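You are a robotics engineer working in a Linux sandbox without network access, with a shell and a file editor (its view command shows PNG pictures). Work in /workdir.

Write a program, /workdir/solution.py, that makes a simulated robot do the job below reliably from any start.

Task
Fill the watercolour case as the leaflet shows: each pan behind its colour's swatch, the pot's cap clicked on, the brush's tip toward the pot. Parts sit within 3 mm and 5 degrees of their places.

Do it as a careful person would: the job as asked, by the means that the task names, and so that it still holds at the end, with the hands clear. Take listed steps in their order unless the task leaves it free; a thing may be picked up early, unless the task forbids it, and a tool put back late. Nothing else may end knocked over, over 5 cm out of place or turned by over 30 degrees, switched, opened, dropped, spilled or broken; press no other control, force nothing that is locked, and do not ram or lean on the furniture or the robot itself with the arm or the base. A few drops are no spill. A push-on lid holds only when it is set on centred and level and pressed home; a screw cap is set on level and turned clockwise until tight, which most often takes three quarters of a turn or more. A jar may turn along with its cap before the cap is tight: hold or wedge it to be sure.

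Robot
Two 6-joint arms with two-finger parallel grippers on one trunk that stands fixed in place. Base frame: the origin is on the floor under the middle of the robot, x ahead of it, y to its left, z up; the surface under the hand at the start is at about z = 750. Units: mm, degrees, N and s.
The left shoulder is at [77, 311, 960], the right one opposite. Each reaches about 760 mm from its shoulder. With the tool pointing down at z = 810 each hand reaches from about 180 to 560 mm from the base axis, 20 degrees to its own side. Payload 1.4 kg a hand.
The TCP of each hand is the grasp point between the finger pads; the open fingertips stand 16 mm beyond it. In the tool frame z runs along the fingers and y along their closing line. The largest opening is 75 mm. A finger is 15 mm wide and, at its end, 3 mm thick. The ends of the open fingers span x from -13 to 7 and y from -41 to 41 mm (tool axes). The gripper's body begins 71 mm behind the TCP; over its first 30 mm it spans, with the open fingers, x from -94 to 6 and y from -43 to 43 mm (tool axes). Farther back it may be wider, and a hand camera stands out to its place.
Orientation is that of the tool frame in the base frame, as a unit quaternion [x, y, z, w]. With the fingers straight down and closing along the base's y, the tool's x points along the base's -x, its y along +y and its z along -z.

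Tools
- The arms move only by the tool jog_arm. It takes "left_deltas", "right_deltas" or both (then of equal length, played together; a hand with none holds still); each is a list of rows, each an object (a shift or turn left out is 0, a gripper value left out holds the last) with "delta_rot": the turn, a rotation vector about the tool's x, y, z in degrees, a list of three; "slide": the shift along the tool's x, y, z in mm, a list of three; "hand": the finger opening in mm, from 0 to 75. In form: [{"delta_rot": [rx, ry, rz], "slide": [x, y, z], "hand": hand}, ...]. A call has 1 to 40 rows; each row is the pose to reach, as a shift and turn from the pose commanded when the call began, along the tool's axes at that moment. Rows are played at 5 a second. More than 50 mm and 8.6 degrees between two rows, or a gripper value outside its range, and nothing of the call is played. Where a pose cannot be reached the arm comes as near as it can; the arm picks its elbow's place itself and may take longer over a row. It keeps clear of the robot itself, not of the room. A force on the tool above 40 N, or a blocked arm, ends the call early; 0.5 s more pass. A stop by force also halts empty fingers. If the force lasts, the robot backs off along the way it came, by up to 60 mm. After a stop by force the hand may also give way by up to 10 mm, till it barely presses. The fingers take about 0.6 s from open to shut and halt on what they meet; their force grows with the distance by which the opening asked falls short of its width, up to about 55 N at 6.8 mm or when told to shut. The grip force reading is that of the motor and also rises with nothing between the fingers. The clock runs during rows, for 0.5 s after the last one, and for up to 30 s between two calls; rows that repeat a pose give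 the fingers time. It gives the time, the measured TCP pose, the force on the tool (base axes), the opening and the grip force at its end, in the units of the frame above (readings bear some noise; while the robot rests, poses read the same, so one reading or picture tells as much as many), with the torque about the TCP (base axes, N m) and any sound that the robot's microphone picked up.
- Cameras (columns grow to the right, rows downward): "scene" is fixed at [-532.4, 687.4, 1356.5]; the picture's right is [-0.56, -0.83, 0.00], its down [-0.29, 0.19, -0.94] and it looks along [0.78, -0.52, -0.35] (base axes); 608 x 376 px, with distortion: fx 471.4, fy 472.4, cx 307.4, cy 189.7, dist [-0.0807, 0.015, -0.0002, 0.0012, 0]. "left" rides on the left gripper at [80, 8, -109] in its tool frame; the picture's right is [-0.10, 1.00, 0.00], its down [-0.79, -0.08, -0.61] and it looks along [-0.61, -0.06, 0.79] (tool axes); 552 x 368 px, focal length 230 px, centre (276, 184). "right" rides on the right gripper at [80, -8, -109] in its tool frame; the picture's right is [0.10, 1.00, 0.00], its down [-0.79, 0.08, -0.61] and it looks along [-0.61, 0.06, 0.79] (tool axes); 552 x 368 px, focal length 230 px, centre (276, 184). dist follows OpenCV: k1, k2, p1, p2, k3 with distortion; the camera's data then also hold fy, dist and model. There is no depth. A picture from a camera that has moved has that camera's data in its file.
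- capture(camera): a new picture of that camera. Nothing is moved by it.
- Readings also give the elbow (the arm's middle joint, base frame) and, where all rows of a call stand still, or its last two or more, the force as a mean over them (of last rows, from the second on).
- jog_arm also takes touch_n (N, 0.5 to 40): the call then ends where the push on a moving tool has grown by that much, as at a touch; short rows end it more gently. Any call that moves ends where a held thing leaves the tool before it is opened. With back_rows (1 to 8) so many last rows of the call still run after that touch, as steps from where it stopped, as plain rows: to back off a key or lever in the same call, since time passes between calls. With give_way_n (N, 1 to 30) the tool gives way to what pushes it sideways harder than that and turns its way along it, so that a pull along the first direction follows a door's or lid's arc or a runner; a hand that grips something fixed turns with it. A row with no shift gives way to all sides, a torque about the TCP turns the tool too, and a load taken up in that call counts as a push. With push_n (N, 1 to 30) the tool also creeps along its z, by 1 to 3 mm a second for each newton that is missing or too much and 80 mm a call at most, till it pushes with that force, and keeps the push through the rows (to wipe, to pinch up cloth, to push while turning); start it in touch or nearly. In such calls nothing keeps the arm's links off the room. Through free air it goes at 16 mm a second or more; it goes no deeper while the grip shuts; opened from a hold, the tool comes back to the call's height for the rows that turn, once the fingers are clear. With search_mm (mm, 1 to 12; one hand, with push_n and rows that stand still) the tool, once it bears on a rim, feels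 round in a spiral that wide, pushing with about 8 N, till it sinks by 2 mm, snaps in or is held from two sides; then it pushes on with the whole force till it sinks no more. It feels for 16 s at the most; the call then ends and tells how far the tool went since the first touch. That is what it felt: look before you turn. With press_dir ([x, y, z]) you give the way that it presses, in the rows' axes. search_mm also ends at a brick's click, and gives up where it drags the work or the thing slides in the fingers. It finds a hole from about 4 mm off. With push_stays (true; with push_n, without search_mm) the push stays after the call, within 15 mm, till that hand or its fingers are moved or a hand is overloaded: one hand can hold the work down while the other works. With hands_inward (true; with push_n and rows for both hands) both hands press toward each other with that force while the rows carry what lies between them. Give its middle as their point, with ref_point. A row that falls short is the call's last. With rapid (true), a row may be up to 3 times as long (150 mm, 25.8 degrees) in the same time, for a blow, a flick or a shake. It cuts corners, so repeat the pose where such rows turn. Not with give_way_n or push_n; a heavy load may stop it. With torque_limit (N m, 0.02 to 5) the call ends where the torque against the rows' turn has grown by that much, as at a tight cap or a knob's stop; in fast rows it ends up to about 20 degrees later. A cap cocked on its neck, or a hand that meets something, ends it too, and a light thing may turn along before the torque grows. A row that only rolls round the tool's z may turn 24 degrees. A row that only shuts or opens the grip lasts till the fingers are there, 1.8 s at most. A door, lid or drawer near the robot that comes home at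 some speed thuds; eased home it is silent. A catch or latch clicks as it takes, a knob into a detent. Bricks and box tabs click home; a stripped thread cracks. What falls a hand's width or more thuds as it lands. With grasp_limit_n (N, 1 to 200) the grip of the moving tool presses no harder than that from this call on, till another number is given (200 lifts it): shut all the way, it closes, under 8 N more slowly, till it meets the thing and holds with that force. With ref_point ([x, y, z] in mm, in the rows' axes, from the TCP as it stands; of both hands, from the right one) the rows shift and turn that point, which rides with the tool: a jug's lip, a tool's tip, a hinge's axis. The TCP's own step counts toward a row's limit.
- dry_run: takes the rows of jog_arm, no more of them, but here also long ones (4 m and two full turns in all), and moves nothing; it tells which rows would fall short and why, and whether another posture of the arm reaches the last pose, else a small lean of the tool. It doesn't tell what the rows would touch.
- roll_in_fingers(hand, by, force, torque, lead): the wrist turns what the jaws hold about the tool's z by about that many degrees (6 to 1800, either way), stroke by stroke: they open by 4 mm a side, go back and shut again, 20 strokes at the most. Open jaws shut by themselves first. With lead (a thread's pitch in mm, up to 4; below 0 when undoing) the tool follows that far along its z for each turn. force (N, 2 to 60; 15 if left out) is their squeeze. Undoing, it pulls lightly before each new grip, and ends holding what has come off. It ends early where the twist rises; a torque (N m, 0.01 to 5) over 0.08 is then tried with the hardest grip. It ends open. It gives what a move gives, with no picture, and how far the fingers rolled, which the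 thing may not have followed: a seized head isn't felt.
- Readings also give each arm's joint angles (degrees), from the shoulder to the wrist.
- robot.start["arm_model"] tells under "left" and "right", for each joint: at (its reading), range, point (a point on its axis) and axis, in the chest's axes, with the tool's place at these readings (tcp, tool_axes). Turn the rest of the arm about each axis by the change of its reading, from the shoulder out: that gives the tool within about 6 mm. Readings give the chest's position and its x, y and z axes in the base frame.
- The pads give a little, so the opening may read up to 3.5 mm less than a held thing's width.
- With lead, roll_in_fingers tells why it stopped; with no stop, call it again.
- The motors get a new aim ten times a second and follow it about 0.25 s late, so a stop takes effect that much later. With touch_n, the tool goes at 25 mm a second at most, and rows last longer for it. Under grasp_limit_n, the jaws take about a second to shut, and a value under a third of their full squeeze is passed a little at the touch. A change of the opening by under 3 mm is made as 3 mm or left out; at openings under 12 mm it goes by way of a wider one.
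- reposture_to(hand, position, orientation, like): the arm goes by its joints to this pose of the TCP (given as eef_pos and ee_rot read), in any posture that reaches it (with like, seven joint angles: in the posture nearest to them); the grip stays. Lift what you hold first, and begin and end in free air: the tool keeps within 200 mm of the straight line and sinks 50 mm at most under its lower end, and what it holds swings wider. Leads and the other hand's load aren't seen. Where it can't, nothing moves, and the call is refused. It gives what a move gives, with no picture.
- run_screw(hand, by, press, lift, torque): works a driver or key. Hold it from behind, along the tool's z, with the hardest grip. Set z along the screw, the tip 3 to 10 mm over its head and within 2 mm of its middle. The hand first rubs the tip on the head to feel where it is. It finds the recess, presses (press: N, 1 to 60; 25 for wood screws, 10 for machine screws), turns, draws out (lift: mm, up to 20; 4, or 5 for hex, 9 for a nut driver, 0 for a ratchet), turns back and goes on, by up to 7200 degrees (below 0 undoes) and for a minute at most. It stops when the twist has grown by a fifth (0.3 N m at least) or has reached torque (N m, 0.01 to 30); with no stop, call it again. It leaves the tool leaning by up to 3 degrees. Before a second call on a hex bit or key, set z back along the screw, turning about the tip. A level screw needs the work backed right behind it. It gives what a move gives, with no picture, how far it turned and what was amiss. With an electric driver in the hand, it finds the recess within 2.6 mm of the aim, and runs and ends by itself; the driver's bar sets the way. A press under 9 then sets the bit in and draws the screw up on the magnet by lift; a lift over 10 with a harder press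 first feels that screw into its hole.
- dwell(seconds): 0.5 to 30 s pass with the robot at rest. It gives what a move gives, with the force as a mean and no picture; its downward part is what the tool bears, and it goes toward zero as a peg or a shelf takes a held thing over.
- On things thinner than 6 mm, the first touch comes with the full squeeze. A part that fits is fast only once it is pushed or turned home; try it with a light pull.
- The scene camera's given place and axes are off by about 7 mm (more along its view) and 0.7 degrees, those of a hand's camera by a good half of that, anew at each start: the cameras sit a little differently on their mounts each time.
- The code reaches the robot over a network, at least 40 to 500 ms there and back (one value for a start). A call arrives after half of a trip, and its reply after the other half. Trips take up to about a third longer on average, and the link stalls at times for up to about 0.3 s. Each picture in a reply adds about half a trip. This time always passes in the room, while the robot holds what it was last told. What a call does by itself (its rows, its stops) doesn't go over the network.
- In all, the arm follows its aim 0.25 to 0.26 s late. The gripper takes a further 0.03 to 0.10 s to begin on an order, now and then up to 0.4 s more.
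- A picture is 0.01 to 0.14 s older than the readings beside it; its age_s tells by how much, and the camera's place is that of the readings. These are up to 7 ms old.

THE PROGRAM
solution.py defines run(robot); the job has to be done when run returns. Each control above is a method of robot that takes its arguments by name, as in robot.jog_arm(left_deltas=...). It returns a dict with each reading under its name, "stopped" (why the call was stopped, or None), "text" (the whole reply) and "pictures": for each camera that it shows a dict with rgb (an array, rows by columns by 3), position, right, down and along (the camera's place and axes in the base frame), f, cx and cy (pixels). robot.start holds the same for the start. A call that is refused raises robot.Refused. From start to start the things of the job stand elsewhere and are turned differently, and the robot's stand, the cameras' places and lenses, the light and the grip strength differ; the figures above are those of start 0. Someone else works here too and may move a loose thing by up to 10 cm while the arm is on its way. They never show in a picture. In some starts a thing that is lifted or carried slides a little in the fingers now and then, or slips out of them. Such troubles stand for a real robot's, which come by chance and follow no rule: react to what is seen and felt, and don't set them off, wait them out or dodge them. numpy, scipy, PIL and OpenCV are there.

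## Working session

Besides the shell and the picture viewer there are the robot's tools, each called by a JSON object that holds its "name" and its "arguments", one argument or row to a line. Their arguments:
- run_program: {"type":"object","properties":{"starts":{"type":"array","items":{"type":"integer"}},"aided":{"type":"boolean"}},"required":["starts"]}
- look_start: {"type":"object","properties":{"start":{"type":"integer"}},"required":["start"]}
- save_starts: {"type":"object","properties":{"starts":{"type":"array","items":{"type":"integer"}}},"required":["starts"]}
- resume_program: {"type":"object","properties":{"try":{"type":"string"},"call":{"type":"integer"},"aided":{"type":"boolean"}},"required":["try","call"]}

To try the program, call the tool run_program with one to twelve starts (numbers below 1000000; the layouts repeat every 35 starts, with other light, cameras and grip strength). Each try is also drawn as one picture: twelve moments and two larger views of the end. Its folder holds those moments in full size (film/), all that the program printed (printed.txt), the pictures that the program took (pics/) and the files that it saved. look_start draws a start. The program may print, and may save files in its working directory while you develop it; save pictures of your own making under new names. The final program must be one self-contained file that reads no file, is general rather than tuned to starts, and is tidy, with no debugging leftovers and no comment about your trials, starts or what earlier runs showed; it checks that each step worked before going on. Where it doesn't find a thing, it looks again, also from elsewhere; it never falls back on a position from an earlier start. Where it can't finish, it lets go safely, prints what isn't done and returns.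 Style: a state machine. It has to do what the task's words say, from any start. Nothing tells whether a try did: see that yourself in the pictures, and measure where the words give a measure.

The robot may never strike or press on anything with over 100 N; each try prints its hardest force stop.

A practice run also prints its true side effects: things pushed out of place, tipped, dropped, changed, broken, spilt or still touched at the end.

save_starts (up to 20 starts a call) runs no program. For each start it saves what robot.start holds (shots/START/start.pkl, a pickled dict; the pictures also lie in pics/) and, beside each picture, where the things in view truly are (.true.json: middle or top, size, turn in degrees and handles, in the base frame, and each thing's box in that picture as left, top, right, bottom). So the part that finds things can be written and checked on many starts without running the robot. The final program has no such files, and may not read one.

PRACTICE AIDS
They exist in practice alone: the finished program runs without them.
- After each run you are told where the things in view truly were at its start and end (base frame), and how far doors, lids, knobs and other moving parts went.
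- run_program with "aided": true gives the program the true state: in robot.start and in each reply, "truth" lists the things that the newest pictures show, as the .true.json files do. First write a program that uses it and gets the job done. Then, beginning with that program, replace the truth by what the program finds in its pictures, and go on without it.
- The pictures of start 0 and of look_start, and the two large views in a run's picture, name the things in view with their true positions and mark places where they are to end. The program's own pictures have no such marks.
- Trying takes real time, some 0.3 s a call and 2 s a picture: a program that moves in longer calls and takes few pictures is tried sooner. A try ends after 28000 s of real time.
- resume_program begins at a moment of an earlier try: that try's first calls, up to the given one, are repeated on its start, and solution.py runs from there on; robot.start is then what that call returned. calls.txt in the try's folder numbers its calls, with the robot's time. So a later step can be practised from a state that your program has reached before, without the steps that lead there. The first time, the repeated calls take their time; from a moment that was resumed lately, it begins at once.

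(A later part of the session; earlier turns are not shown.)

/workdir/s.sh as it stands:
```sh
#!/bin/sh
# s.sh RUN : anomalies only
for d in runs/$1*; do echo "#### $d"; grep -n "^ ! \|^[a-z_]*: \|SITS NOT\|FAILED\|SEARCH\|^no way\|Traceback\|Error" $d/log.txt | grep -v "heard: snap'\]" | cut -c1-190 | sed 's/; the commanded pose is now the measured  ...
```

{"name": "run_program", "arguments": {
  "starts": [412,447,407,418,453,387],
  "aided": true
}}

```text
start 412: the program ran to its end; ended at 835 s after 552 calls; force stops 0; side effects: none; picture: runs/038_start412/film.png
truly, at the start (base frame, mm): yellow paint pan middle [570.0, -295.0, 769.0], turned -93.0 degrees; beige paint pan middle [490.0, 162.0, 769.0], turned -89.0 degrees; orange paint pan middle [502.0, -435.0, 769.0], turned -81.0 degrees; red paint pan middle [553.0, 233.0, 769.0], turned 135.0 degrees; pink paint pan middle [490.0, 95.0, 769.0], turned -100.0 degrees; purple paint pan middle [570.0, -362.0, 769.0], turned -82.0 degrees; blue paint pan middle [558.0, 157.0, 769.0], turned -17.0 degrees; teal paint pan middle [570.0, -429.0, 769.0], turned -92.0 degrees; green paint pan middle [490.0, -295.0, 769.0], turned -88.0 degrees; brown paint pan middle [570.0, 95.0, 769.0], turned -84.0 degrees; grey paint pan middle [490.0, -362.0, 769.0], turned -98.0 degrees; black paint pan middle [490.0, 229.0, 769.0], turned -99.0 degrees; water pot middle [660.0, -315.0, 782.0], turned -90.0 degrees; mop brush middle [670.0, 157.0, 778.0], turned 54.0 degrees; pot cap middle [660.0, -400.0, 767.0], turned -90.0 degrees; blue t-shirt middle [442.0, 691.0, 760.0], its own corners (two of the hem, then the upper outer ends) [[242.0, 842.0, 752.0], [265.0, 530.0, 752.0],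 [555.0, 479.0, 754.0], [539.0, 864.0, 751.0]], the middle of its top edge [550.0, 691.0, 752.0], 56% lying open
truly, at the end (base frame, mm): yellow paint pan middle [594.0, 13.0, 777.0], turned -90.0 degrees; beige paint pan middle [594.0, -19.0, 777.0], turned -90.0 degrees; orange paint pan middle [594.0, -51.0, 777.0], turned -90.0 degrees; red paint pan middle [594.0, -83.0, 777.0], turned 90.0 degrees; pink paint pan middle [594.0, -115.0, 777.0], turned -90.0 degrees; purple paint pan middle [594.0, -147.0, 777.0], turned -90.0 degrees; blue paint pan middle [524.0, 13.0, 777.0], turned -90.0 degrees; teal paint pan middle [524.0, -19.0, 777.0], turned -90.0 degrees; green paint pan middle [524.0, -51.0, 777.0], turned -90.0 degrees; brown paint pan middle [524.0, -83.0, 777.0], turned -90.0 degrees; grey paint pan middle [524.0, -115.0, 777.0], turned -90.0 degrees; black paint pan middle [524.0, -147.0, 777.0], turned -91.0 degrees; water pot middle [596.0, -201.0, 790.0], turned -93.0 degrees; mop brush middle [640.0, -108.0, 786.0], turned 0.0 degrees; pot cap middle [596.0, -201.0, 811.0], turned -101.0 degrees; blue t-shirt middle [442.0, 691.0, 760.0], its own corners (two of the hem, then the upper outer ends) [[242.0, 842.0, 752.0], [265.0, 530.0, 752.0], [555.0, 479.0, 754.0], [539.0, 864.0, 751.0]], the middle of its top edge [550.0, 691.0, 752.0], 56% lying open
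The case is filled.
calls 552 pics 215 cpu 76 troubles 0

start 447: the program ran to its end; ended at 930 s after 611 calls; force stops 0; side effects: none; picture: runs/038_start447/film.png
truly, at the start (base frame, mm): yellow paint pan middle [570.0, -295.0, 769.0], turned -93.0 degrees; beige paint pan middle [490.0, 162.0, 769.0], turned -89.0 degrees; orange paint pan middle [502.0, -435.0, 769.0], turned -81.0 degrees; red paint pan middle [553.0, 233.0, 769.0], turned 135.0 degrees; pink paint pan middle [490.0, 95.0, 769.0], turned -100.0 degrees; purple paint pan middle [570.0, -362.0, 769.0], turned -82.0 degrees; blue paint pan middle [558.0, 157.0, 769.0], turned -17.0 degrees; teal paint pan middle [570.0, -429.0, 769.0], turned -92.0 degrees; green paint pan middle [490.0, -295.0, 769.0], turned -88.0 degrees; brown paint pan middle [570.0, 95.0, 769.0], turned -84.0 degrees; grey paint pan middle [490.0, -362.0, 769.0], turned -98.0 degrees; black paint pan middle [490.0, 229.0, 769.0], turned -99.0 degrees; water pot middle [660.0, -315.0, 782.0], turned -90.0 degrees; mop brush middle [670.0, 157.0, 778.0], turned 54.0 degrees; pot cap middle [660.0, -400.0, 767.0], turned -90.0 degrees; blue t-shirt middle [442.0, 691.0, 760.0], its own corners (two of the hem, then the upper outer ends) [[242.0, 842.0, 752.0], [265.0, 530.0, 752.0], [555.0, 479.0, 754.0], [539.0, 864.0, 751.0]], the middle of its top edge [550.0, 691.0, 752.0], 56% lying open
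truly, at the end (base frame, mm): yellow paint pan middle [594.0, 13.0, 777.0], turned -90.0 degrees; beige paint pan middle [594.0, -19.0, 777.0], turned -90.0 degrees; orange paint pan middle [594.0, -51.0, 777.0], turned -90.0 degrees; red paint pan middle [594.0, -83.0, 777.0], turned 90.0 degrees; pink paint pan middle [594.0, -115.0, 777.0], turned -90.0 degrees; purple paint pan middle [594.0, -147.0, 777.0], turned -90.0 degrees; blue paint pan middle [525.0, 13.0, 777.0], turned -90.0 degrees; teal paint pan middle [525.0, -19.0, 777.0], turned -90.0 degrees; green paint pan middle [524.0, -51.0, 777.0], turned -90.0 degrees; brown paint pan middle [524.0, -83.0, 777.0], turned -90.0 degrees; grey paint pan middle [524.0, -115.0, 777.0], turned -90.0 degrees; black paint pan middle [524.0, -147.0, 777.0], turned -90.0 degrees; water pot middle [596.0, -201.0, 790.0], turned -86.0 degrees; mop brush middle [640.0, -108.0, 786.0], turned 0.0 degrees; pot cap middle [596.0, -201.0, 811.0], turned -127.0 degrees; blue t-shirt middle [442.0, 691.0, 760.0], its own corners (two of the hem, then the upper outer ends) [[242.0, 842.0, 752.0], [265.0, 530.0, 752.0], [555.0, 479.0, 754.0], [539.0, 864.0, 751.0]], the middle of its top edge [550.0, 691.0, 752.0], 56% lying open
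The case is filled.
calls 611 pics 243 cpu 82 troubles 0

start 407: the program ran to its end; ended at 907 s after 515 calls; force stops 0; side effects: none; picture: runs/038_start407/film.png
truly, at the start (base frame, mm): yellow paint pan middle [570.0, -245.0, 769.0], turned -93.0 degrees; beige paint pan middle [490.0, 212.0, 769.0], turned -89.0 degrees; orange paint pan middle [488.0, -364.0, 769.0], turned -55.0 degrees; red paint pan middle [570.0, 279.0, 769.0], turned -83.0 degrees; pink paint pan middle [490.0, 145.0, 769.0], turned -100.0 degrees; purple paint pan middle [570.0, -312.0, 769.0], turned -82.0 degrees; blue paint pan middle [575.0, 224.0, 769.0], turned -116.0 degrees; teal paint pan middle [570.0, -379.0, 769.0], turned -92.0 degrees; green paint pan middle [497.0, -225.0, 769.0], turned -81.0 degrees; brown paint pan middle [570.0, 145.0, 769.0], turned -84.0 degrees; grey paint pan middle [490.0, -312.0, 769.0], turned -98.0 degrees; black paint pan middle [490.0, 279.0, 769.0], turned -99.0 degrees; water pot middle [660.0, -265.0, 782.0], turned -90.0 degrees; mop brush middle [670.0, 207.0, 778.0], turned 53.0 degrees; pot cap middle [660.0, -350.0, 767.0], turned -90.0 degrees; blue t-shirt middle [442.0, 741.0, 760.0], its own corners (two of the hem, then the upper outer ends) [[242.0, 892.0, 752.0], [265.0, 580.0, 752.0], [555.0, 529.0, 754.0], [539.0, 914.0, 751.0]], the middle of its top edge [550.0, 741.0, 752.0], 56% lying open
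truly, at the end (base frame, mm): yellow paint pan middle [595.0, 63.0, 777.0], turned -90.0 degrees; beige paint pan middle [594.0, 31.0, 777.0], turned -90.0 degrees; orange paint pan middle [595.0, -1.0, 777.0], turned -90.0 degrees; red paint pan middle [595.0, -33.0, 777.0], turned -90.0 degrees; pink paint pan middle [595.0, -65.0, 777.0], turned -90.0 degrees; purple paint pan middle [595.0, -98.0, 777.0], turned -90.0 degrees; blue paint pan middle [524.0, 63.0, 777.0], turned -90.0 degrees; teal paint pan middle [525.0, 31.0, 777.0], turned -90.0 degrees; green paint pan middle [525.0, -1.0, 777.0], turned -90.0 degrees; brown paint pan middle [524.0, -33.0, 777.0], turned -90.0 degrees; grey paint pan middle [525.0, -65.0, 777.0], turned -90.0 degrees; black paint pan middle [524.0, -98.0, 777.0], turned -90.0 degrees; water pot middle [597.0, -151.0, 790.0], turned -85.0 degrees; mop brush middle [640.0, -58.0, 786.0], turned 0.0 degrees; pot cap middle [597.0, -151.0, 811.0], turned -37.0 degrees; blue t-shirt middle [442.0, 741.0, 760.0], its own corners (two of the hem, then the upper outer ends) [[242.0, 892.0, 752.0], [265.0, 580.0, 752.0], [555.0, 529.0, 754.0], [539.0, 914.0, 751.0]], the middle of its top edge [550.0, 741.0, 752.0], 56% lying open
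The case is filled.
calls 515 pics 203 cpu 73 troubles 0

start 418: the program ran to its end; ended at 774 s after 538 calls; force stops 0; side effects: none; picture: runs/038_start418/film.png
truly, at the start (base frame, mm): yellow paint pan middle [520.0, -345.0, 769.0], turned -93.0 degrees; beige paint pan middle [440.0, 112.0, 769.0], turned -89.0 degrees; orange paint pan middle [421.0, -474.0, 769.0], turned -19.0 degrees; red paint pan middle [515.0, 198.0, 769.0], turned -16.0 degrees; pink paint pan middle [432.0, 28.0, 769.0], turned 137.0 degrees; purple paint pan middle [520.0, -412.0, 769.0], turned -82.0 degrees; blue paint pan middle [520.0, 112.0, 769.0], turned -94.0 degrees; teal paint pan middle [521.0, -487.0, 769.0], turned 72.0 degrees; green paint pan middle [422.0, -340.0, 769.0], turned -172.0 degrees; brown paint pan middle [512.0, 29.0, 769.0], turned 150.0 degrees; grey paint pan middle [440.0, -412.0, 769.0], turned -98.0 degrees; black paint pan middle [440.0, 179.0, 769.0], turned -99.0 degrees; water pot middle [610.0, -365.0, 782.0], turned -90.0 degrees; mop brush middle [620.0, 107.0, 778.0], turned 53.0 degrees; pot cap middle [610.0, -450.0, 767.0], turned -90.0 degrees; watercolour case middle [520.0, -150.0, 775.0], turned -90.0 degrees
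truly, at the end (base frame, mm): yellow paint pan middle [544.0, -37.0, 777.0], turned -90.0 degrees; beige paint pan middle [544.0, -69.0, 777.0], turned -90.0 degrees; orange paint pan middle [544.0, -101.0, 777.0], turned -90.0 degrees; red paint pan middle [544.0, -133.0, 777.0], turned -90.0 degrees; pink paint pan middle [544.0, -165.0, 777.0], turned 90.0 degrees; purple paint pan middle [544.0, -197.0, 777.0], turned -90.0 degrees; blue paint pan middle [474.0, -37.0, 777.0], turned -90.0 degrees; teal paint pan middle [474.0, -69.0, 777.0], turned 90.0 degrees; green paint pan middle [474.0, -101.0, 777.0], turned 90.0 degrees; brown paint pan middle [474.0, -133.0, 777.0], turned 90.0 degrees; grey paint pan middle [474.0, -165.0, 777.0], turned -90.0 degrees; black paint pan middle [474.0, -198.0, 777.0], turned -90.0 degrees; water pot middle [546.0, -251.0, 790.0], turned -78.0 degrees; mop brush middle [590.0, -159.0, 786.0], turned 180.0 degrees; pot cap middle [546.0, -251.0, 811.0], turned -54.0 degrees; blue t-shirt middle [392.0, 641.0, 760.0], its own corners (two of the hem, then the upper outer ends) [[192.0, 792.0, 752.0], [215.0, 480.0, 752.0], [505.0, 429.0, 754.0], [489.0, 814.0, 751.0]], the middle of its top edge [500.0, 641.0, 752.0], 56% lying open
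The case is filled.
calls 538 pics 219 cpu 90 troubles 0

start 453: the program ran to its end; ended at 705 s after 448 calls; force stops 0; side effects: none; picture: runs/038_start453/film.png
truly, at the start (base frame, mm): yellow paint pan middle [520.0, -345.0, 769.0], turned -93.0 degrees; beige paint pan middle [440.0, 112.0, 769.0], turned -89.0 degrees; orange paint pan middle [421.0, -474.0, 769.0], turned -19.0 degrees; red paint pan middle [515.0, 198.0, 769.0], turned -16.0 degrees; pink paint pan middle [432.0, 28.0, 769.0], turned 137.0 degrees; purple paint pan middle [520.0, -412.0, 769.0], turned -82.0 degrees; blue paint pan middle [520.0, 112.0, 769.0], turned -94.0 degrees; teal paint pan middle [521.0, -487.0, 769.0], turned 72.0 degrees; green paint pan middle [422.0, -340.0, 769.0], turned -172.0 degrees; brown paint pan middle [512.0, 29.0, 769.0], turned 150.0 degrees; grey paint pan middle [440.0, -412.0, 769.0], turned -98.0 degrees; black paint pan middle [440.0, 179.0, 769.0], turned -99.0 degrees; water pot middle [610.0, -365.0, 782.0], turned -90.0 degrees; mop brush middle [620.0, 107.0, 778.0], turned 53.0 degrees; pot cap middle [610.0, -450.0, 767.0], turned -90.0 degrees; blue t-shirt middle [392.0, 641.0, 760.0], its own corners (two of the hem, then the upper outer ends) [[192.0, 792.0, 752.0], [215.0, 480.0, 752.0], [505.0, 429.0, 754.0], [489.0, 814.0, 751.0]], the middle of its top edge [500.0, 641.0, 752.0], 56% lying open
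truly, at the end (base frame, mm): yellow paint pan middle [544.0, -37.0, 777.0], turned -90.0 degrees; beige paint pan middle [544.0, -69.0, 777.0], turned -90.0 degrees; orange paint pan middle [544.0, -101.0, 777.0], turned -90.0 degrees; red paint pan middle [544.0, -133.0, 777.0], turned 90.0 degrees; pink paint pan middle [544.0, -165.0, 777.0], turned 90.0 degrees; purple paint pan middle [544.0, -198.0, 777.0], turned -90.0 degrees; blue paint pan middle [475.0, -37.0, 777.0], turned -90.0 degrees; teal paint pan middle [475.0, -69.0, 777.0], turned 90.0 degrees; green paint pan middle [474.0, -101.0, 777.0], turned 90.0 degrees; brown paint pan middle [474.0, -133.0, 777.0], turned 90.0 degrees; grey paint pan middle [474.0, -165.0, 777.0], turned -90.0 degrees; black paint pan middle [474.0, -197.0, 777.0], turned -90.0 degrees; water pot middle [546.0, -252.0, 790.0], turned -100.0 degrees; mop brush middle [590.0, -159.0, 786.0], turned 180.0 degrees; pot cap middle [546.0, -252.0, 811.0], turned -26.0 degrees; blue t-shirt middle [392.0, 641.0, 760.0], its own corners (two of the hem, then the upper outer ends) [[192.0, 792.0, 752.0], [215.0, 480.0, 752.0], [505.0, 429.0, 754.0], [489.0, 814.0, 751.0]], the middle of its top edge [500.0, 641.0, 752.0], 56% lying open
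The case is filled.
calls 448 pics 179 cpu 74 troubles 0

start 387: the program ran to its end; ended at 776 s after 465 calls; force stops 0; side effects: none; picture: runs/038_start387/film.png
truly, at the start (base frame, mm): yellow paint pan middle [520.0, -345.0, 769.0], turned -93.0 degrees; beige paint pan middle [440.0, 112.0, 769.0], turned -89.0 degrees; orange paint pan middle [440.0, -479.0, 769.0], turned -87.0 degrees; red paint pan middle [505.0, 169.0, 769.0], turned 160.0 degrees; pink paint pan middle [440.0, 45.0, 769.0], turned -100.0 degrees; purple paint pan middle [520.0, -412.0, 769.0], turned -82.0 degrees; blue paint pan middle [520.0, 112.0, 769.0], turned -94.0 degrees; teal paint pan middle [520.0, -479.0, 769.0], turned -92.0 degrees; green paint pan middle [428.0, -332.0, 769.0], turned 105.0 degrees; brown paint pan middle [520.0, 45.0, 769.0], turned -84.0 degrees; grey paint pan middle [427.0, -395.0, 769.0], turned 59.0 degrees; black paint pan middle [440.0, 179.0, 769.0], turned -99.0 degrees; water pot middle [610.0, -365.0, 782.0], turned -90.0 degrees; mop brush middle [620.0, 107.0, 778.0], turned 54.0 degrees; pot cap middle [610.0, -450.0, 767.0], turned -90.0 degrees; blue t-shirt middle [392.0, 641.0, 760.0], its own corners (two of the hem, then the upper outer ends) [[192.0, 792.0, 752.0], [215.0, 480.0, 752.0], [505.0, 429.0, 754.0], [489.0, 814.0, 751.0]], the middle of its top edge [500.0, 641.0, 752.0], 56% lying open
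truly, at the end (base frame, mm): yellow paint pan middle [544.0, -37.0, 777.0], turned -90.0 degrees; beige paint pan middle [544.0, -69.0, 777.0], turned -90.0 degrees; orange paint pan middle [544.0, -101.0, 777.0], turned -90.0 degrees; red paint pan middle [544.0, -133.0, 777.0], turned 90.0 degrees; pink paint pan middle [544.0, -165.0, 777.0], turned -90.0 degrees; purple paint pan middle [544.0, -198.0, 777.0], turned -90.0 degrees; blue paint pan middle [474.0, -37.0, 777.0], turned -90.0 degrees; teal paint pan middle [474.0, -69.0, 777.0], turned -90.0 degrees; green paint pan middle [474.0, -101.0, 777.0], turned 90.0 degrees; brown paint pan middle [474.0, -133.0, 777.0], turned -90.0 degrees; grey paint pan middle [474.0, -165.0, 777.0], turned 90.0 degrees; black paint pan middle [474.0, -198.0, 777.0], turned -90.0 degrees; water pot middle [546.0, -251.0, 790.0], turned -88.0 degrees; mop brush middle [590.0, -156.0, 786.0], turned 0.0 degrees; pot cap middle [546.0, -251.0, 811.0], turned -72.0 degrees; blue t-shirt middle [392.0, 641.0, 760.0], its own corners (two of the hem, then the upper outer ends) [[192.0, 792.0, 752.0], [215.0, 480.0, 752.0], [505.0, 429.0, 754.0], [489.0, 814.0, 751.0]], the middle of its top edge [500.0, 641.0, 752.0], 56% lying open
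The case is filled.
calls 465 pics 190 cpu 69 troubles 0
```

```bash
cd /workdir; ls; cat build.sh; ./s.sh 038 | head -80
```

```text
__pycache__
ba0.py
build.sh
case1.py
crop.py
e1.py
e2.py
e3.py
ed.py
explib.py
fing0.py
fing1.py
kerr.py
kfit.py
kin.py
lib.py
mont.py
pic.py
pics
replay.py
runs
s.sh
shots
show.py
solution.py
src
src_v1
src_v2
src_v3
src_v4
src_v5
start0
tmp
v.sh
vis0.py
vis1.py
#!/bin/sh
# build.sh final | build.sh 'OPT.update(...)'
cd /workdir
cat src/a_geometry.py src/b_vision.py src/c_models.py src/d_arm.py src/e_world.py src/f_job.py > solution.py
if [ "$1" != final ]; then cat src/z_dev.py >> solution.py; echo "$1" >> solution.py; fi
python -m py_compile solution.py
#### runs/038_start387
273:   #460 A2.8 q0.92 s0.67 SITS NOT brush [-3.1 1.1 0.2 0.0 0.0 -0.5] q0.75/0.68 seated 0.67 askew 0.67 err[1.1 0.6 0.2] TILT90
#### runs/038_start407
#### runs/038_start412
303:   #542 A1.6 q0.90 s0.50 SITS NOT brush [-2.4 1.6 -0.2 0.0 5.5 5.3] q0.95/0.77 seated 0.77 askew 0.60 err[1.6 1.9 -0.2] TILT90
#### runs/038_start418
169:   #274 A2.1 q0.95 s0.26 RELOC FAILED [-8.0 179.2 -8.6 60.5] t0 q0.04/0.06 fz-8.5 miss [0.8 2.6 47.6] err[-48.0 -27.8 0.0]
170:pick: the part is not where it was
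252:   #416 A2.1 q0.81 s0.57 RELOC FAILED [25.8 -100.8 36.4 0.3] t0 q0.64/0.46 fz37.6 err[-0.2 1.2 -1.0]
265:put: the part does not show between the fingers
302:   #504 A1.6 q0.91 s0.54 SITS NOT brush [-4.5 2.2 0.9 0.0 5.6 1.7] q0.97/0.80 seated 0.73 askew 0.57 err[2.2 2.0 -1.1] TILT93
303:   #506 A1.3 q0.94 s0.34 SITS NOT brush [-3.7 0.4 2.7 0.0 2.8 -0.8] q0.95/0.78 seated 0.77 askew 0.53 err[0.4 1.2 0.7] TILT93
314:   #528 A1.8 q0.92 s0.56 SITS NOT brush [-1.1 1.7 -1.1 0.0 2.9 2.3] q0.98/0.79 seated 0.71 askew 0.65 err[1.7 1.6 -1.1] TILT90
#### runs/038_start447
180: ! #316 t=473.5 ['stopped in row 6 (left hand): the held thing left the tool']
181:pick: stopped in row 6 (left hand): the held thing left the tool
183:== SEARCH blue pan #318 t 476.6
185: ! searched blue pan [-153 100 -19 0 0 21] true ([417.0, 0.0, 759.0], -68.0, 0) err[0.5 0.1 0.0]
#### runs/038_start453
250:   #416 A1.4 q0.93 s0.55 SITS NOT brush [-4.2 2.7 -0.4 0.0 4.9 1.3] q0.95/0.83 seated 0.73 askew 0.56 err[2.7 1.7 -2.4] TILT93
251:   #418 A1.3 q0.94 s0.35 SITS NOT brush [-3.6 0.1 2.6 0.0 2.9 -0.5] q0.95/0.85 seated 0.81 askew 0.74 err[0.1 1.1 0.6] TILT93
```

```bash
cd /workdir; cp -r src src_v6; ./build.sh final; wc solution.py; awk 'length>120' solution.py | wc -l; cat src/f_job.py
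```

```text
 1917 11604 93734 solution.py
0


# ---------------------------------------------------------------- the job

class State(enum.Enum):
    SURVEY = enum.auto()      # calibrate the arms, find the case and the parts
    CHOOSE = enum.auto()      # take up the leaflet's next step
    SEARCH = enum.auto()      # look for a part whose place is not known
    PLAN = enum.auto()        # choose arm, grip and destination
    PICK = enum.auto()
    SET_ASIDE = enum.auto()   # lay the part on the table, for another grip or the other arm
    PUT = enum.auto()         # steer the part into its place
    CHECK = enum.auto()       # see that it sits there
    PRESS = enum.auto()       # click the cap on
    REVIEW = enum.auto()      # see that all parts sit in their places, else go round again
    RECOVER = enum.auto()
    FINISH = enum.auto()
    DONE = enum.auto()


Plan = namedtuple("Plan", "cost arm grip opening pick_stance put_stance spare")
Margin = namedtuple("Margin", "room spare")   # between the hand and other things, and to the joints' limits

HOVER = 27                    # height of a carried part above the case's floor
BACK_OFF = pose(-Z * 45)
MOST_LEAN = 49
AMPLE, SCANT = Margin(0.5, 6.5), Margin(-1.5, 2)
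MOST_TRIES, MOST_TROUBLES, MOST_REVIEWS = 16, 12, 3


class Job:
    def __init__(self, robot):
        self.arms = [Arm(robot, "left"), Arm(robot, "right")]
        self.world = World()
        self.place = self.thing = self.way = self.first_hold = self.slipped_hold = None
        self.last_seen, self.blocked, self.clicked = {}, [], False
        self.tries, self.troubles, self.reviews = Counter(), 0, 0

    def run(self):
        state = State.SURVEY
        while state is not State.DONE:
            state = self.step(state)
        missing = [place.name for place in PLACES if not self.world.seated(place)]
        print("Not done: " + ", ".join(missing) if missing else "The case is filled.")

    def step(self, state):
        try:
            return getattr(self, state.name.lower())()
        except (Trouble, ValueError, cv2.error) as trouble:
            print(f"{state.name.lower()}: {trouble}")
            self.troubles += 1
            if state is State.FINISH:
                return State.DONE
            return State.RECOVER if self.troubles < MOST_TROUBLES else State.FINISH

    # ---- looking and moving

    def look(self):
        view = self.arm.capture()
        view.anchored = self.world.anchor(self.arm, view)
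        return view

    def travel(self, T, opening=None):
        held = self.world.held
        self.arm.travel(T, self.world.headroom, 25 if held else 45, None if held else opening)

    def park(self):
        arm = self.arm
        if not arm.parked:
            self.travel(pose(arm.points[0] * (X + Y) + (230, arm.side * 90, 950)) @ leaning(0))
            arm.parked = True

    def use(self, arm):
        if arm is not self.arm:
            self.park()
            self.arm = arm

    def nearest_arm(self, point):
        return min(self.arms, key=lambda arm: np.linalg.norm(arm.points[1] - point))

    def aim(self, point, away, bearing):
        """Points the hand at a spot, from that far and about that way. Tells whether it could."""
        for swing, pitch in sorted(itertools.product((0, -20, 20, -40, 40), (10, 18, 26, 34, 42)),
                                   key=lambda option: abs(option[0]) + option[1]):
            T = pose(point) @ turn(Z * (bearing + swing)) @ leaning(pitch) @ pose(-Z * away)
            if self.arm.solve(T)[1] > 4:
                self.travel(T, 75)
                return True
        return False

    def find_case(self):
        """Looks about until the case shows, and gives that view."""
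        arm = self.arm
        spots = [(x, arm.side * y, 760) for x, y in ((500, 20), (480, 180), (400, 0), (580, 120), (460, -120))]
        for spot in ([] if self.world.case is None else [self.world.case[:3, 3]]) + spots:
            if self.aim(spot, 160, -arm.side * 15):
                if not arm.measured:
                    arm.measure_mount()
                view = self.look() if arm.measured else None
                if view and view.anchored:
                    return view
        return None

    # ---- finding things

    def survey(self):
        for arm in self.arms:
            self.use(arm)
            view = self.find_case()
            if not view:
                print("the case is not to be seen")
                return State.FINISH
            arm.cast = arm.cast * colour_cast(view, self.world.case)
            for x, y, away, bearing in ((-30, 60, 110, -45), (-20, 90, 100, 10), (-45, 240, 150, -35),
                                        (-40, 270, 130, 35), (70, 250, 120, 0)):
                if self.aim(apply(self.world.case, (x, arm.side * y, 0)), away, arm.side * bearing):
                    view = self.look()
                    if view.anchored or arm.practised:
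                        self.world.notice(view)
        return State.CHOOSE

    def choose(self):
        world, self.troubles = self.world, 0
        for place in PLACES:
            ready = place is not CAP_PLACE or world.seated(POT_PLACE) and not self.clicked
            if ready and not world.seated(place) and self.tries[place.name] < MOST_TRIES:
                self.place, self.thing = place, world.thing_for(place)
                self.tries[place.name] += 1
                if not self.thing:
                    return State.SEARCH
                self.thing.shape = place.shape
                return State.PLAN
        return State.REVIEW

    def lose(self, T):
        """Forgets the part, which is to be sought around a pose."""
        self.last_seen[self.place.name] = T[:3, 3] * (X + Y) + Z * self.world.height(0)
        self.world.things.remove(self.thing)

    def search(self):
        world, name = self.world, self.place.name
        spots = [apply(world.case, (x, y, 0)) for y in (300, 150, 0, -150, -300) for x in (-110, 60)]
        if name in self.last_seen:
            last = self.last_seen[name]
            spots = [last, last] + sorted(spots, key=lambda spot: np.linalg.norm(spot - last))
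        for count, spot in enumerate(spots, self.tries[name]):
            self.use(self.nearest_arm(spot))
            views = []
            for bearing in (-25, 25):
                if self.aim(spot, 125, self.arm.side * (bearing - 12 * (count % 3))):
                    views.append(self.look())
                    world.notice(views[-1])
                    if world.thing_for(self.place):
                        return State.CHOOSE
            if len(views) == 2 and distance(views[0].camera, views[1].camera) > 30:
                world.discover(views, self.place.shape)
                if world.thing_for(self.place):
                    return State.CHOOSE
        self.tries[name] += 3
        return State.CHOOSE

    # ---- planning

    def destination(self):
        """The part's pose in its place."""
        world = self.world
        if self.place is CAP_PLACE:
            return raised(levelled(world.seated(POT_PLACE).pose, world.height(0)), self.place.seat[2, 3])
        return world.case @ self.place.seat

    def stance(self, arm, T, grip, opening, margin=SCANT):
        """The cost and the turn of the part at pose T with which an arm best has that grip on it."""
        options, rise = [], max(15, self.world.height(HOVER) - T[2, 3])
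        for stance in self.thing.shape.symmetries:
            tool = T @ stance @ grip.pose
            lean, heel_down = 180 - tilt(tool), np.arcsin(np.clip(tool[2, 0], -1, 1)) / RAD
            if lean > MOST_LEAN or heel_down > self.thing.shape.most_heel_down or any(
                    within(gap(tool, failed), (8, 8, 8, 16, 16, 16)) for failed in self.blocked):
                continue
            spare = arm.solve(tool)[1]
            if spare > margin.spare:
                spare = min(spare, arm.solve(raised(tool, rise))[1], arm.solve(tool @ BACK_OFF)[1])
            if spare > margin.spare:
                room = self.world.clearance(tool, opening, self.thing)
                if room > margin.room:
                    options.append((max(0, 11 - spare) / 3 + max(0, 3 - room) / 2 + lean / 60, stance))
        return min(options, key=lambda option: option[0], default=None)

    def best_plan(self, grips, source, spare, margin):
        """The best way to take the part from a pose to its place, or to a spare spot."""
        plans, goal = [], self.destination() if spare is None else spare
        for grip, arm in itertools.product(sorted(grips, key=lambda grip: grip.cost), self.arms):
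            if any(plan.cost < grip.cost for plan in plans):
                break
            put = self.stance(arm, goal, grip, grip.width, margin._replace(room=SCANT.room))
            for play in self.thing.shape.plays if put else ():
                pick = self.stance(arm, source, grip, grip.width + play, margin)
                if pick:
                    cost = grip.cost + pick[0] + put[0] + (14 - play) / 8
                    plans.append(Plan(cost, arm, grip, grip.width + play, pick[1], put[1], spare))
        return min(plans, key=lambda plan: plan.cost, default=None)

    def plans(self, margin):
        """Ways to go on with the part, the best first: straight to its place, by a spare spot, or by turning it."""
        thing, shape, spares = self.thing, self.thing.shape, self.world.spare_poses(self.thing, self.place)
        if not thing.tumbled:
            fitting = [grip for grip in shape.grips() if grip.width == shape.width]
            yield self.best_plan(fitting, thing.pose, None, margin)
            for spare in spares[:4]:
                if self.best_plan(fitting, spare, None, margin):
                    yield self.best_plan(shape.grips(), thing.pose, spare, margin)
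        if tilt(thing.pose) > 8:
            grips = [grip for grip in shape.turning_grips()
                     if any(self.stance(arm, thing.pose, grip, grip.width, margin) for arm in self.arms)]
            for T in shape.turning_poses():
                for spare in spares[:2] + spares[-1:] if tilt(T) < tilt(thing.pose) + 10 else ():
                    yield self.best_plan(grips, thing.pose, raised(spare @ T, -underside(shape, T)), margin)

    def plan(self):
        self.way = next((plan for margin in (AMPLE, SCANT) for plan in self.plans(margin) if plan), None)
        if self.way:
            return State.PICK
        print(f"no way to take the {self.place.name}")
        self.blocked.clear()
        self.lose(self.thing.pose)
        self.tries[self.place.name] += 2
        return State.CHOOSE

    # ---- picking

    def grasp_pose(self):
        return self.thing.pose @ self.way.pick_stance @ self.way.grip.pose

    def relocate(self, view):
        """Measures the part where it was last seen. Tells whether it is still there."""
        thing = self.thing
        for search in (12, 24):
            if thing.tumbled:
                pivot = pose(apply(thing.pose, thing.shape.middle))
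                result = best_fit(fit([view], thing.shape.contour, thing.pose, TUMBLED, reach, pivot=pivot)
                                  for reach in (0, search))
            else:       # the brush's length tells its distance well, so a free fit of it is soon believed
                result = self.world.settle(view, thing.shape, thing.pose, search, 0.03 if thing.shape is BRUSH else 0.1)
            if result.quality > (0.45 if thing.tumbled else 0.6) and result.support > 0.3:
                thing.pose = result.pose
                return True
        return False

    def pick(self):
        thing, plan, world = self.thing, self.way, self.world
        self.use(plan.arm)
        arm = self.arm
        self.travel(self.grasp_pose() @ BACK_OFF, max(plan.opening, 50))
        view = self.look()
        world.notice(view, thing)
        if not self.relocate(view):
            self.give_up_grip("the part is not where it was")
        thing.pose = thing.shape.right_way_up(view, thing.pose)
        if (world.thing_for(self.place) is not thing or arm.solve(self.grasp_pose())[1] < 0
                or world.clearance(self.grasp_pose(), plan.opening, thing) < -3):
            return State.CHOOSE
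        arm.move(self.grasp_pose() @ pose(-Z * 16), 20, plan.opening)
        self.grasp()
        world.held, world.hold = thing, inverse(arm.tool) @ thing.pose @ plan.pick_stance
        world.hold[1, 3] = 0
        self.first_hold, self.slipped_hold, arm.heard_snap = world.hold, world.hold, False
        self.blocked.clear()
        if not thing.tumbled:
            self.measure_hold(self.look())
        arm.lift(max(15, world.height(HOVER) - underside(thing.shape, thing.pose)))
        return State.PUT if plan.spare is None else State.SET_ASIDE

    def grasp(self):
        """Brings the fingers round the part by sight and shuts them."""
        arm = self.arm
        for gain in (1, 0.7, 0.7, 0):
            if not self.relocate(self.look()):
                self.give_up_grip("the part has gone")
            miss = untwist(inverse(arm.tool) @ self.grasp_pose())
            if not gain or within(miss, (2, 1.5, 1.5, 2, 3, 2)):
                break
            arm.move(arm.tool @ twist(gain * miss))
        if miss[2] > 2.8:
            self.give_up_grip("something is in the fingers' way")
        arm.shut(self.thing.shape.squeeze)
        if not self.grips():
            self.give_up_grip("the fingers did not close on the part")

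    def give_up_grip(self, reason):
        """The part is to be sought anew, and then taken in another way."""
        self.blocked.append(self.grasp_pose())
        self.lose(self.thing.pose)
        raise Trouble(reason)

    def grips(self):
        return abs(self.arm.opening - self.way.grip.width + 1) < 4

    def measure_hold(self, view):
        """Measures how the part sits in the fingers, in which it may slide and swing."""
        def attempt(hold, swing, slack, search):
            guess = pinch @ turn(Y * swing) @ inverse(pinch) @ view.tool @ hold
            return locate([view], shape, guess, slack, search=search, reaches=(6, 4, 3, 2, 2)[not search:],
                          pivot=pinch, screens=screens)

        shape, (up_x, _, up_z) = self.thing.shape, view.tool[2, :3]
        pinch = view.tool @ pose(FINGERTIP - 4 * Z, rotation(Y * np.arctan2(up_x, up_z) / RAD))
        screens = View.hand if shape is BRUSH else lambda view: []
        best, latest = (attempt(hold, 0, IN_HAND, 0) for hold in (self.first_hold, self.slipped_hold))
        rough = best_fit(attempt(self.slipped_hold, swing, SLIPPED, 16) for swing in (0, 7, -7, 16, -16))
        slipped = best_fit([rough] + [attempt(inverse(view.tool) @ rough.pose, swing, SLIPPED, 0) for swing in (4, -4)])
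        if latest.score > best.score + 0.04:
            best = latest
        if slipped.score > best.score + 0.07 and slipped.quality > best.quality + 0.12:
            best, self.slipped_hold = slipped, inverse(view.tool) @ slipped.pose
        if best.quality < (0.4 if isinstance(shape, Round) else 0.5):
            raise Trouble("the part does not show between the fingers")
        self.world.hold = inverse(view.tool) @ best.pose

    # ---- putting

    def let_go(self):
        arm, world = self.arm, self.world
        self.thing.pose = arm.tool @ world.hold @ inverse(self.way.put_stance)
        world.held = None
        arm.open(arm.opening + (3.2 if self.thing.is_like(PAN) else 7))
        arm.lift(18, 6)
        arm.move(arm.tool @ pose(-Z * 20), 20, max(50, self.way.grip.width + 20))

    def set_aside(self):
        arm, world, thing, plan = self.arm, self.world, self.thing, self.way
        spots = [] if plan.spare is None else [plan.spare]
        for spot in spots + world.spare_poses(thing, self.place) + [thing.pose]:
            put = self.stance(arm, spot, plan.grip, plan.grip.width)
            if put:
                break
        self.way = plan._replace(put_stance=put[1] if put else plan.pick_stance)
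        tool = spot @ self.way.put_stance @ plan.grip.pose
        sag = underside(thing.shape, spot) - underside(thing.shape, alike(thing.shape, tool @ world.hold, spot))
        tool, turned = raised(tool, sag - 0.5), thing.tumbled or tilt(spot) > 8
        self.travel(raised(tool, 25))
        self.look()
        arm.move(tool, 6)
        self.let_go()
        if turned:
            thing.pose = thing.shape.at_rest(spot)
        if not thing.tumbled and (turned or not self.relocate(self.look())):
            self.lose(thing.pose)
        return State.CHOOSE

    def miss(self, goal, hidden=False):
        """How the held part is seen to be off a pose. A hidden part is taken to be held as before."""
        view = self.look()
        if not view.anchored:
            raise Trouble("the case is not where it was")
        if not hidden:
            self.measure_hold(view)
        return gap(goal, self.arm.tool @ self.world.hold)

    def steer(self, goal):
        """Brings the held part to a pose in free air, by sight."""
        target, tolerance = goal, np.array([0.7, 0.7, 2.4, 2, 2, 1.2])
        for _ in range(5):
            self.arm.move(target @ inverse(self.world.hold), 8)
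            miss = self.miss(goal)
            if within(miss, tolerance):
                return
            target = nudged(goal, miss * np.where(np.abs(miss) < tolerance / 2, 1, 0.3))

    def lower(self, aim):
        """Lowers the held part for as long as it sinks. Gives how it is then off its aim, None if it is in."""
        shape, height = self.thing.shape, np.inf
        for _ in range(3):
            self.arm.move(raised(aim, 0.8) @ inverse(self.world.hold), 5)
            miss = self.miss(aim, hidden=shape is BRUSH)      # its ends go behind the stops
            if within(miss, (2.5, 2.5, 0.65 * shape.rim, 4, 4, 3)) or shape is CAP and self.arm.heard_snap:
                return None
            if miss[2] > height - 1 or np.hypot(*miss[3:5]) > 3:
                break
            height = miss[2]
        return miss

    def put(self):
        world, shape = self.world, self.thing.shape
        goal, case = self.destination() @ self.way.put_stance, world.case
        above = raised(goal, max(shape.rim + 10, world.height(HOVER) - goal[2, 3]))
        self.travel(above @ inverse(world.hold))
        self.miss(above)
        if world.case is not case:
            return State.RECOVER
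        aim = goal
        for slide in (3, -3, 0):
            if not self.holds_as_planned():
                raise Trouble("the part has slipped in the fingers")
            self.steer(raised(aim, shape.rim + 3))
            miss = self.lower(aim)
            if miss is None:
                self.let_go()
                return State.PRESS if shape is CAP else State.CHECK
            if shape is BRUSH:      # an end has caught on its stop
                aim = goal @ pose(X * slide)
            else:                   # the side that has caught stands higher: a cap goes toward it, the others away
                high_side = np.cross(Z, miss[3:]) / max(np.hypot(*miss[3:5]), 4)
                aim = pose(high_side * (0.5 if shape is CAP else -1)) @ aim
        raise Trouble("the part does not go in")

    def holds_as_planned(self):
        return within(untwist(self.way.grip.pose @ self.world.hold), (12, 5, 7, 8, 15, 8))

    def sits(self, thing, place, views):
        """Measures a part as if it sat in its place, and as if it lay askew. Tells whether it sits there."""
        def attempt(guess, slack):
            return locate(views, thing.shape, guess, slack, search=8, screens=self.world.screens(thing))

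        seat = alike(thing.shape, self.world.case @ place.seat, thing.pose)
        guesses = [thing.pose] + [raised(seat, 2.5) @ turn(7 * axis) for axis in (X, -X, Y, -Y)]
        best = likelier(thing.shape, attempt(seat, SEATED), best_fit(attempt(T, ASKEW) for T in guesses), 0.06)
        if best.quality < 0.6 or best.support < 0.25:
            return False
        thing.pose = best.pose
        leeway = (4.2 if place is BRUSH_PLACE else 2.6, 2.6, 2.6)     # the brush has play between its stops
        return np.linalg.norm(departure(thing.shape, best.pose, seat) @ seat[:3, :3] / leeway, axis=1).max() < 1

    def confirm(self, thing, place, views):
        """Tells whether a part sits in its place, looking from more sides if it does not seem to."""
        views = [view for view in views if view.anchored]
        if views and self.sits(thing, place, views):
            return True
        spot, views = apply(self.world.case, place.seat[:3, 3]), []
        self.use(self.nearest_arm(spot))
        for bearing in (-30, 15):
            if self.aim(spot, 80, self.arm.side * bearing):
                views = [view for view in views + [self.look()] if view.anchored]
                if views and self.sits(thing, place, views):
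                    return True
        return False

    def check(self):
        views = [] if self.place is BRUSH_PLACE else [self.look()]
        self.thing.place = self.place if self.confirm(self.thing, self.place, views) else None
        return State.CHOOSE

    def press_pose(self):
        """The tool's pose with its shut fingers on the cap, as upright as the arm well reaches."""
        top, options = pose(apply(self.destination(), Z * (CAP.height + 2))), []
        for pitch, yaw in itertools.product(range(6, 40, 2), range(-45, 46, 15)):
            tool = top @ turn(Z * yaw) @ leaning(pitch) @ pose((-FINGER_FRONT, 0, -FINGERTIP[2]))
            spare = min(self.arm.solve(T)[1] for T in (tool, raised(tool, 30)))
            if spare > 2:
                options.append((pitch + abs(yaw) / 30 + 3 * max(0, 6 - spare), tool))
        if not options:
            raise Trouble("the cap is out of reach")
        return min(options, key=lambda option: option[0])[1]

    def press(self):
        arm, cap = self.arm, self.thing
        if not self.relocate(self.look()) and not arm.heard_snap:
            return State.CHOOSE
        miss = gap(self.destination(), alike(CAP, cap.pose, self.destination()))
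        if not arm.heard_snap and within(miss, (3, 3, 4.5, 6, 6, 180)):
            tool = self.press_pose()
            self.travel(raised(tool, 20), 0)
            self.look()
            arm.move(raised(tool, 3))
            for force in (8, 14, 20, 25, 30, 38):
                arm.push_down(force)
                if arm.heard_snap or np.hypot(*gap(tool, arm.tool)[:2]) > 7:
                    break
            arm.lift(30)
            arm.move(arm.tool @ pose(-Z * 20), 20, 60)
        if not arm.heard_snap:
            return State.CHOOSE
        self.clicked, cap.place = True, CAP_PLACE
        return State.CHECK

    # ---- ending

    def review(self):
        world, views = self.world, []
        for arm in sorted(self.arms, key=lambda arm: arm is not self.arm):
            self.use(arm)
            if self.aim(apply(world.case, (15, arm.side * 50, 0)), 120, -arm.side * 10):
                views.append(self.look())
        hidden = POT_PLACE if world.seated(CAP_PLACE) else None
        amiss = [thing for thing in world.things
                 if thing.place and thing.place is not hidden and not self.confirm(thing, thing.place, views)]
        for thing in amiss:
            thing.place = None
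        self.reviews += 1
        if all(map(world.seated, PLACES)) or self.reviews == MOST_REVIEWS:
            return State.FINISH
        self.tries = Counter({name: count // 2 for name, count in self.tries.items()})
        return State.CHOOSE

    def recover(self):
        arm, world = self.arm, self.world
        if world.held and not self.grips():
            self.lose(arm.tool @ world.hold)
            world.held = None
        if not world.held and arm.gripping:
            arm.open(min(75, arm.opening + 4))
        arm.lift(30, least_spare=3)
        if not all(arm.measured for arm in self.arms):
            return State.SURVEY
        if not world.held:
            return State.PRESS if self.place is CAP_PLACE and arm.heard_snap and not self.clicked else State.CHOOSE
        self.tries[self.place.name] += 1
        if self.way.spare is None and self.holds_as_planned() and self.tries[self.place.name] % 3 and self.find_case():
            put = self.stance(arm, self.destination(), self.way.grip, self.way.grip.width)
            if put:
                self.way = self.way._replace(put_stance=put[1])
                return State.PUT
        return State.SET_ASIDE

    def finish(self):
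        if self.world.held:
            self.set_aside()
        self.park()
        return State.DONE


def run(robot):
    Job(robot).run()
```

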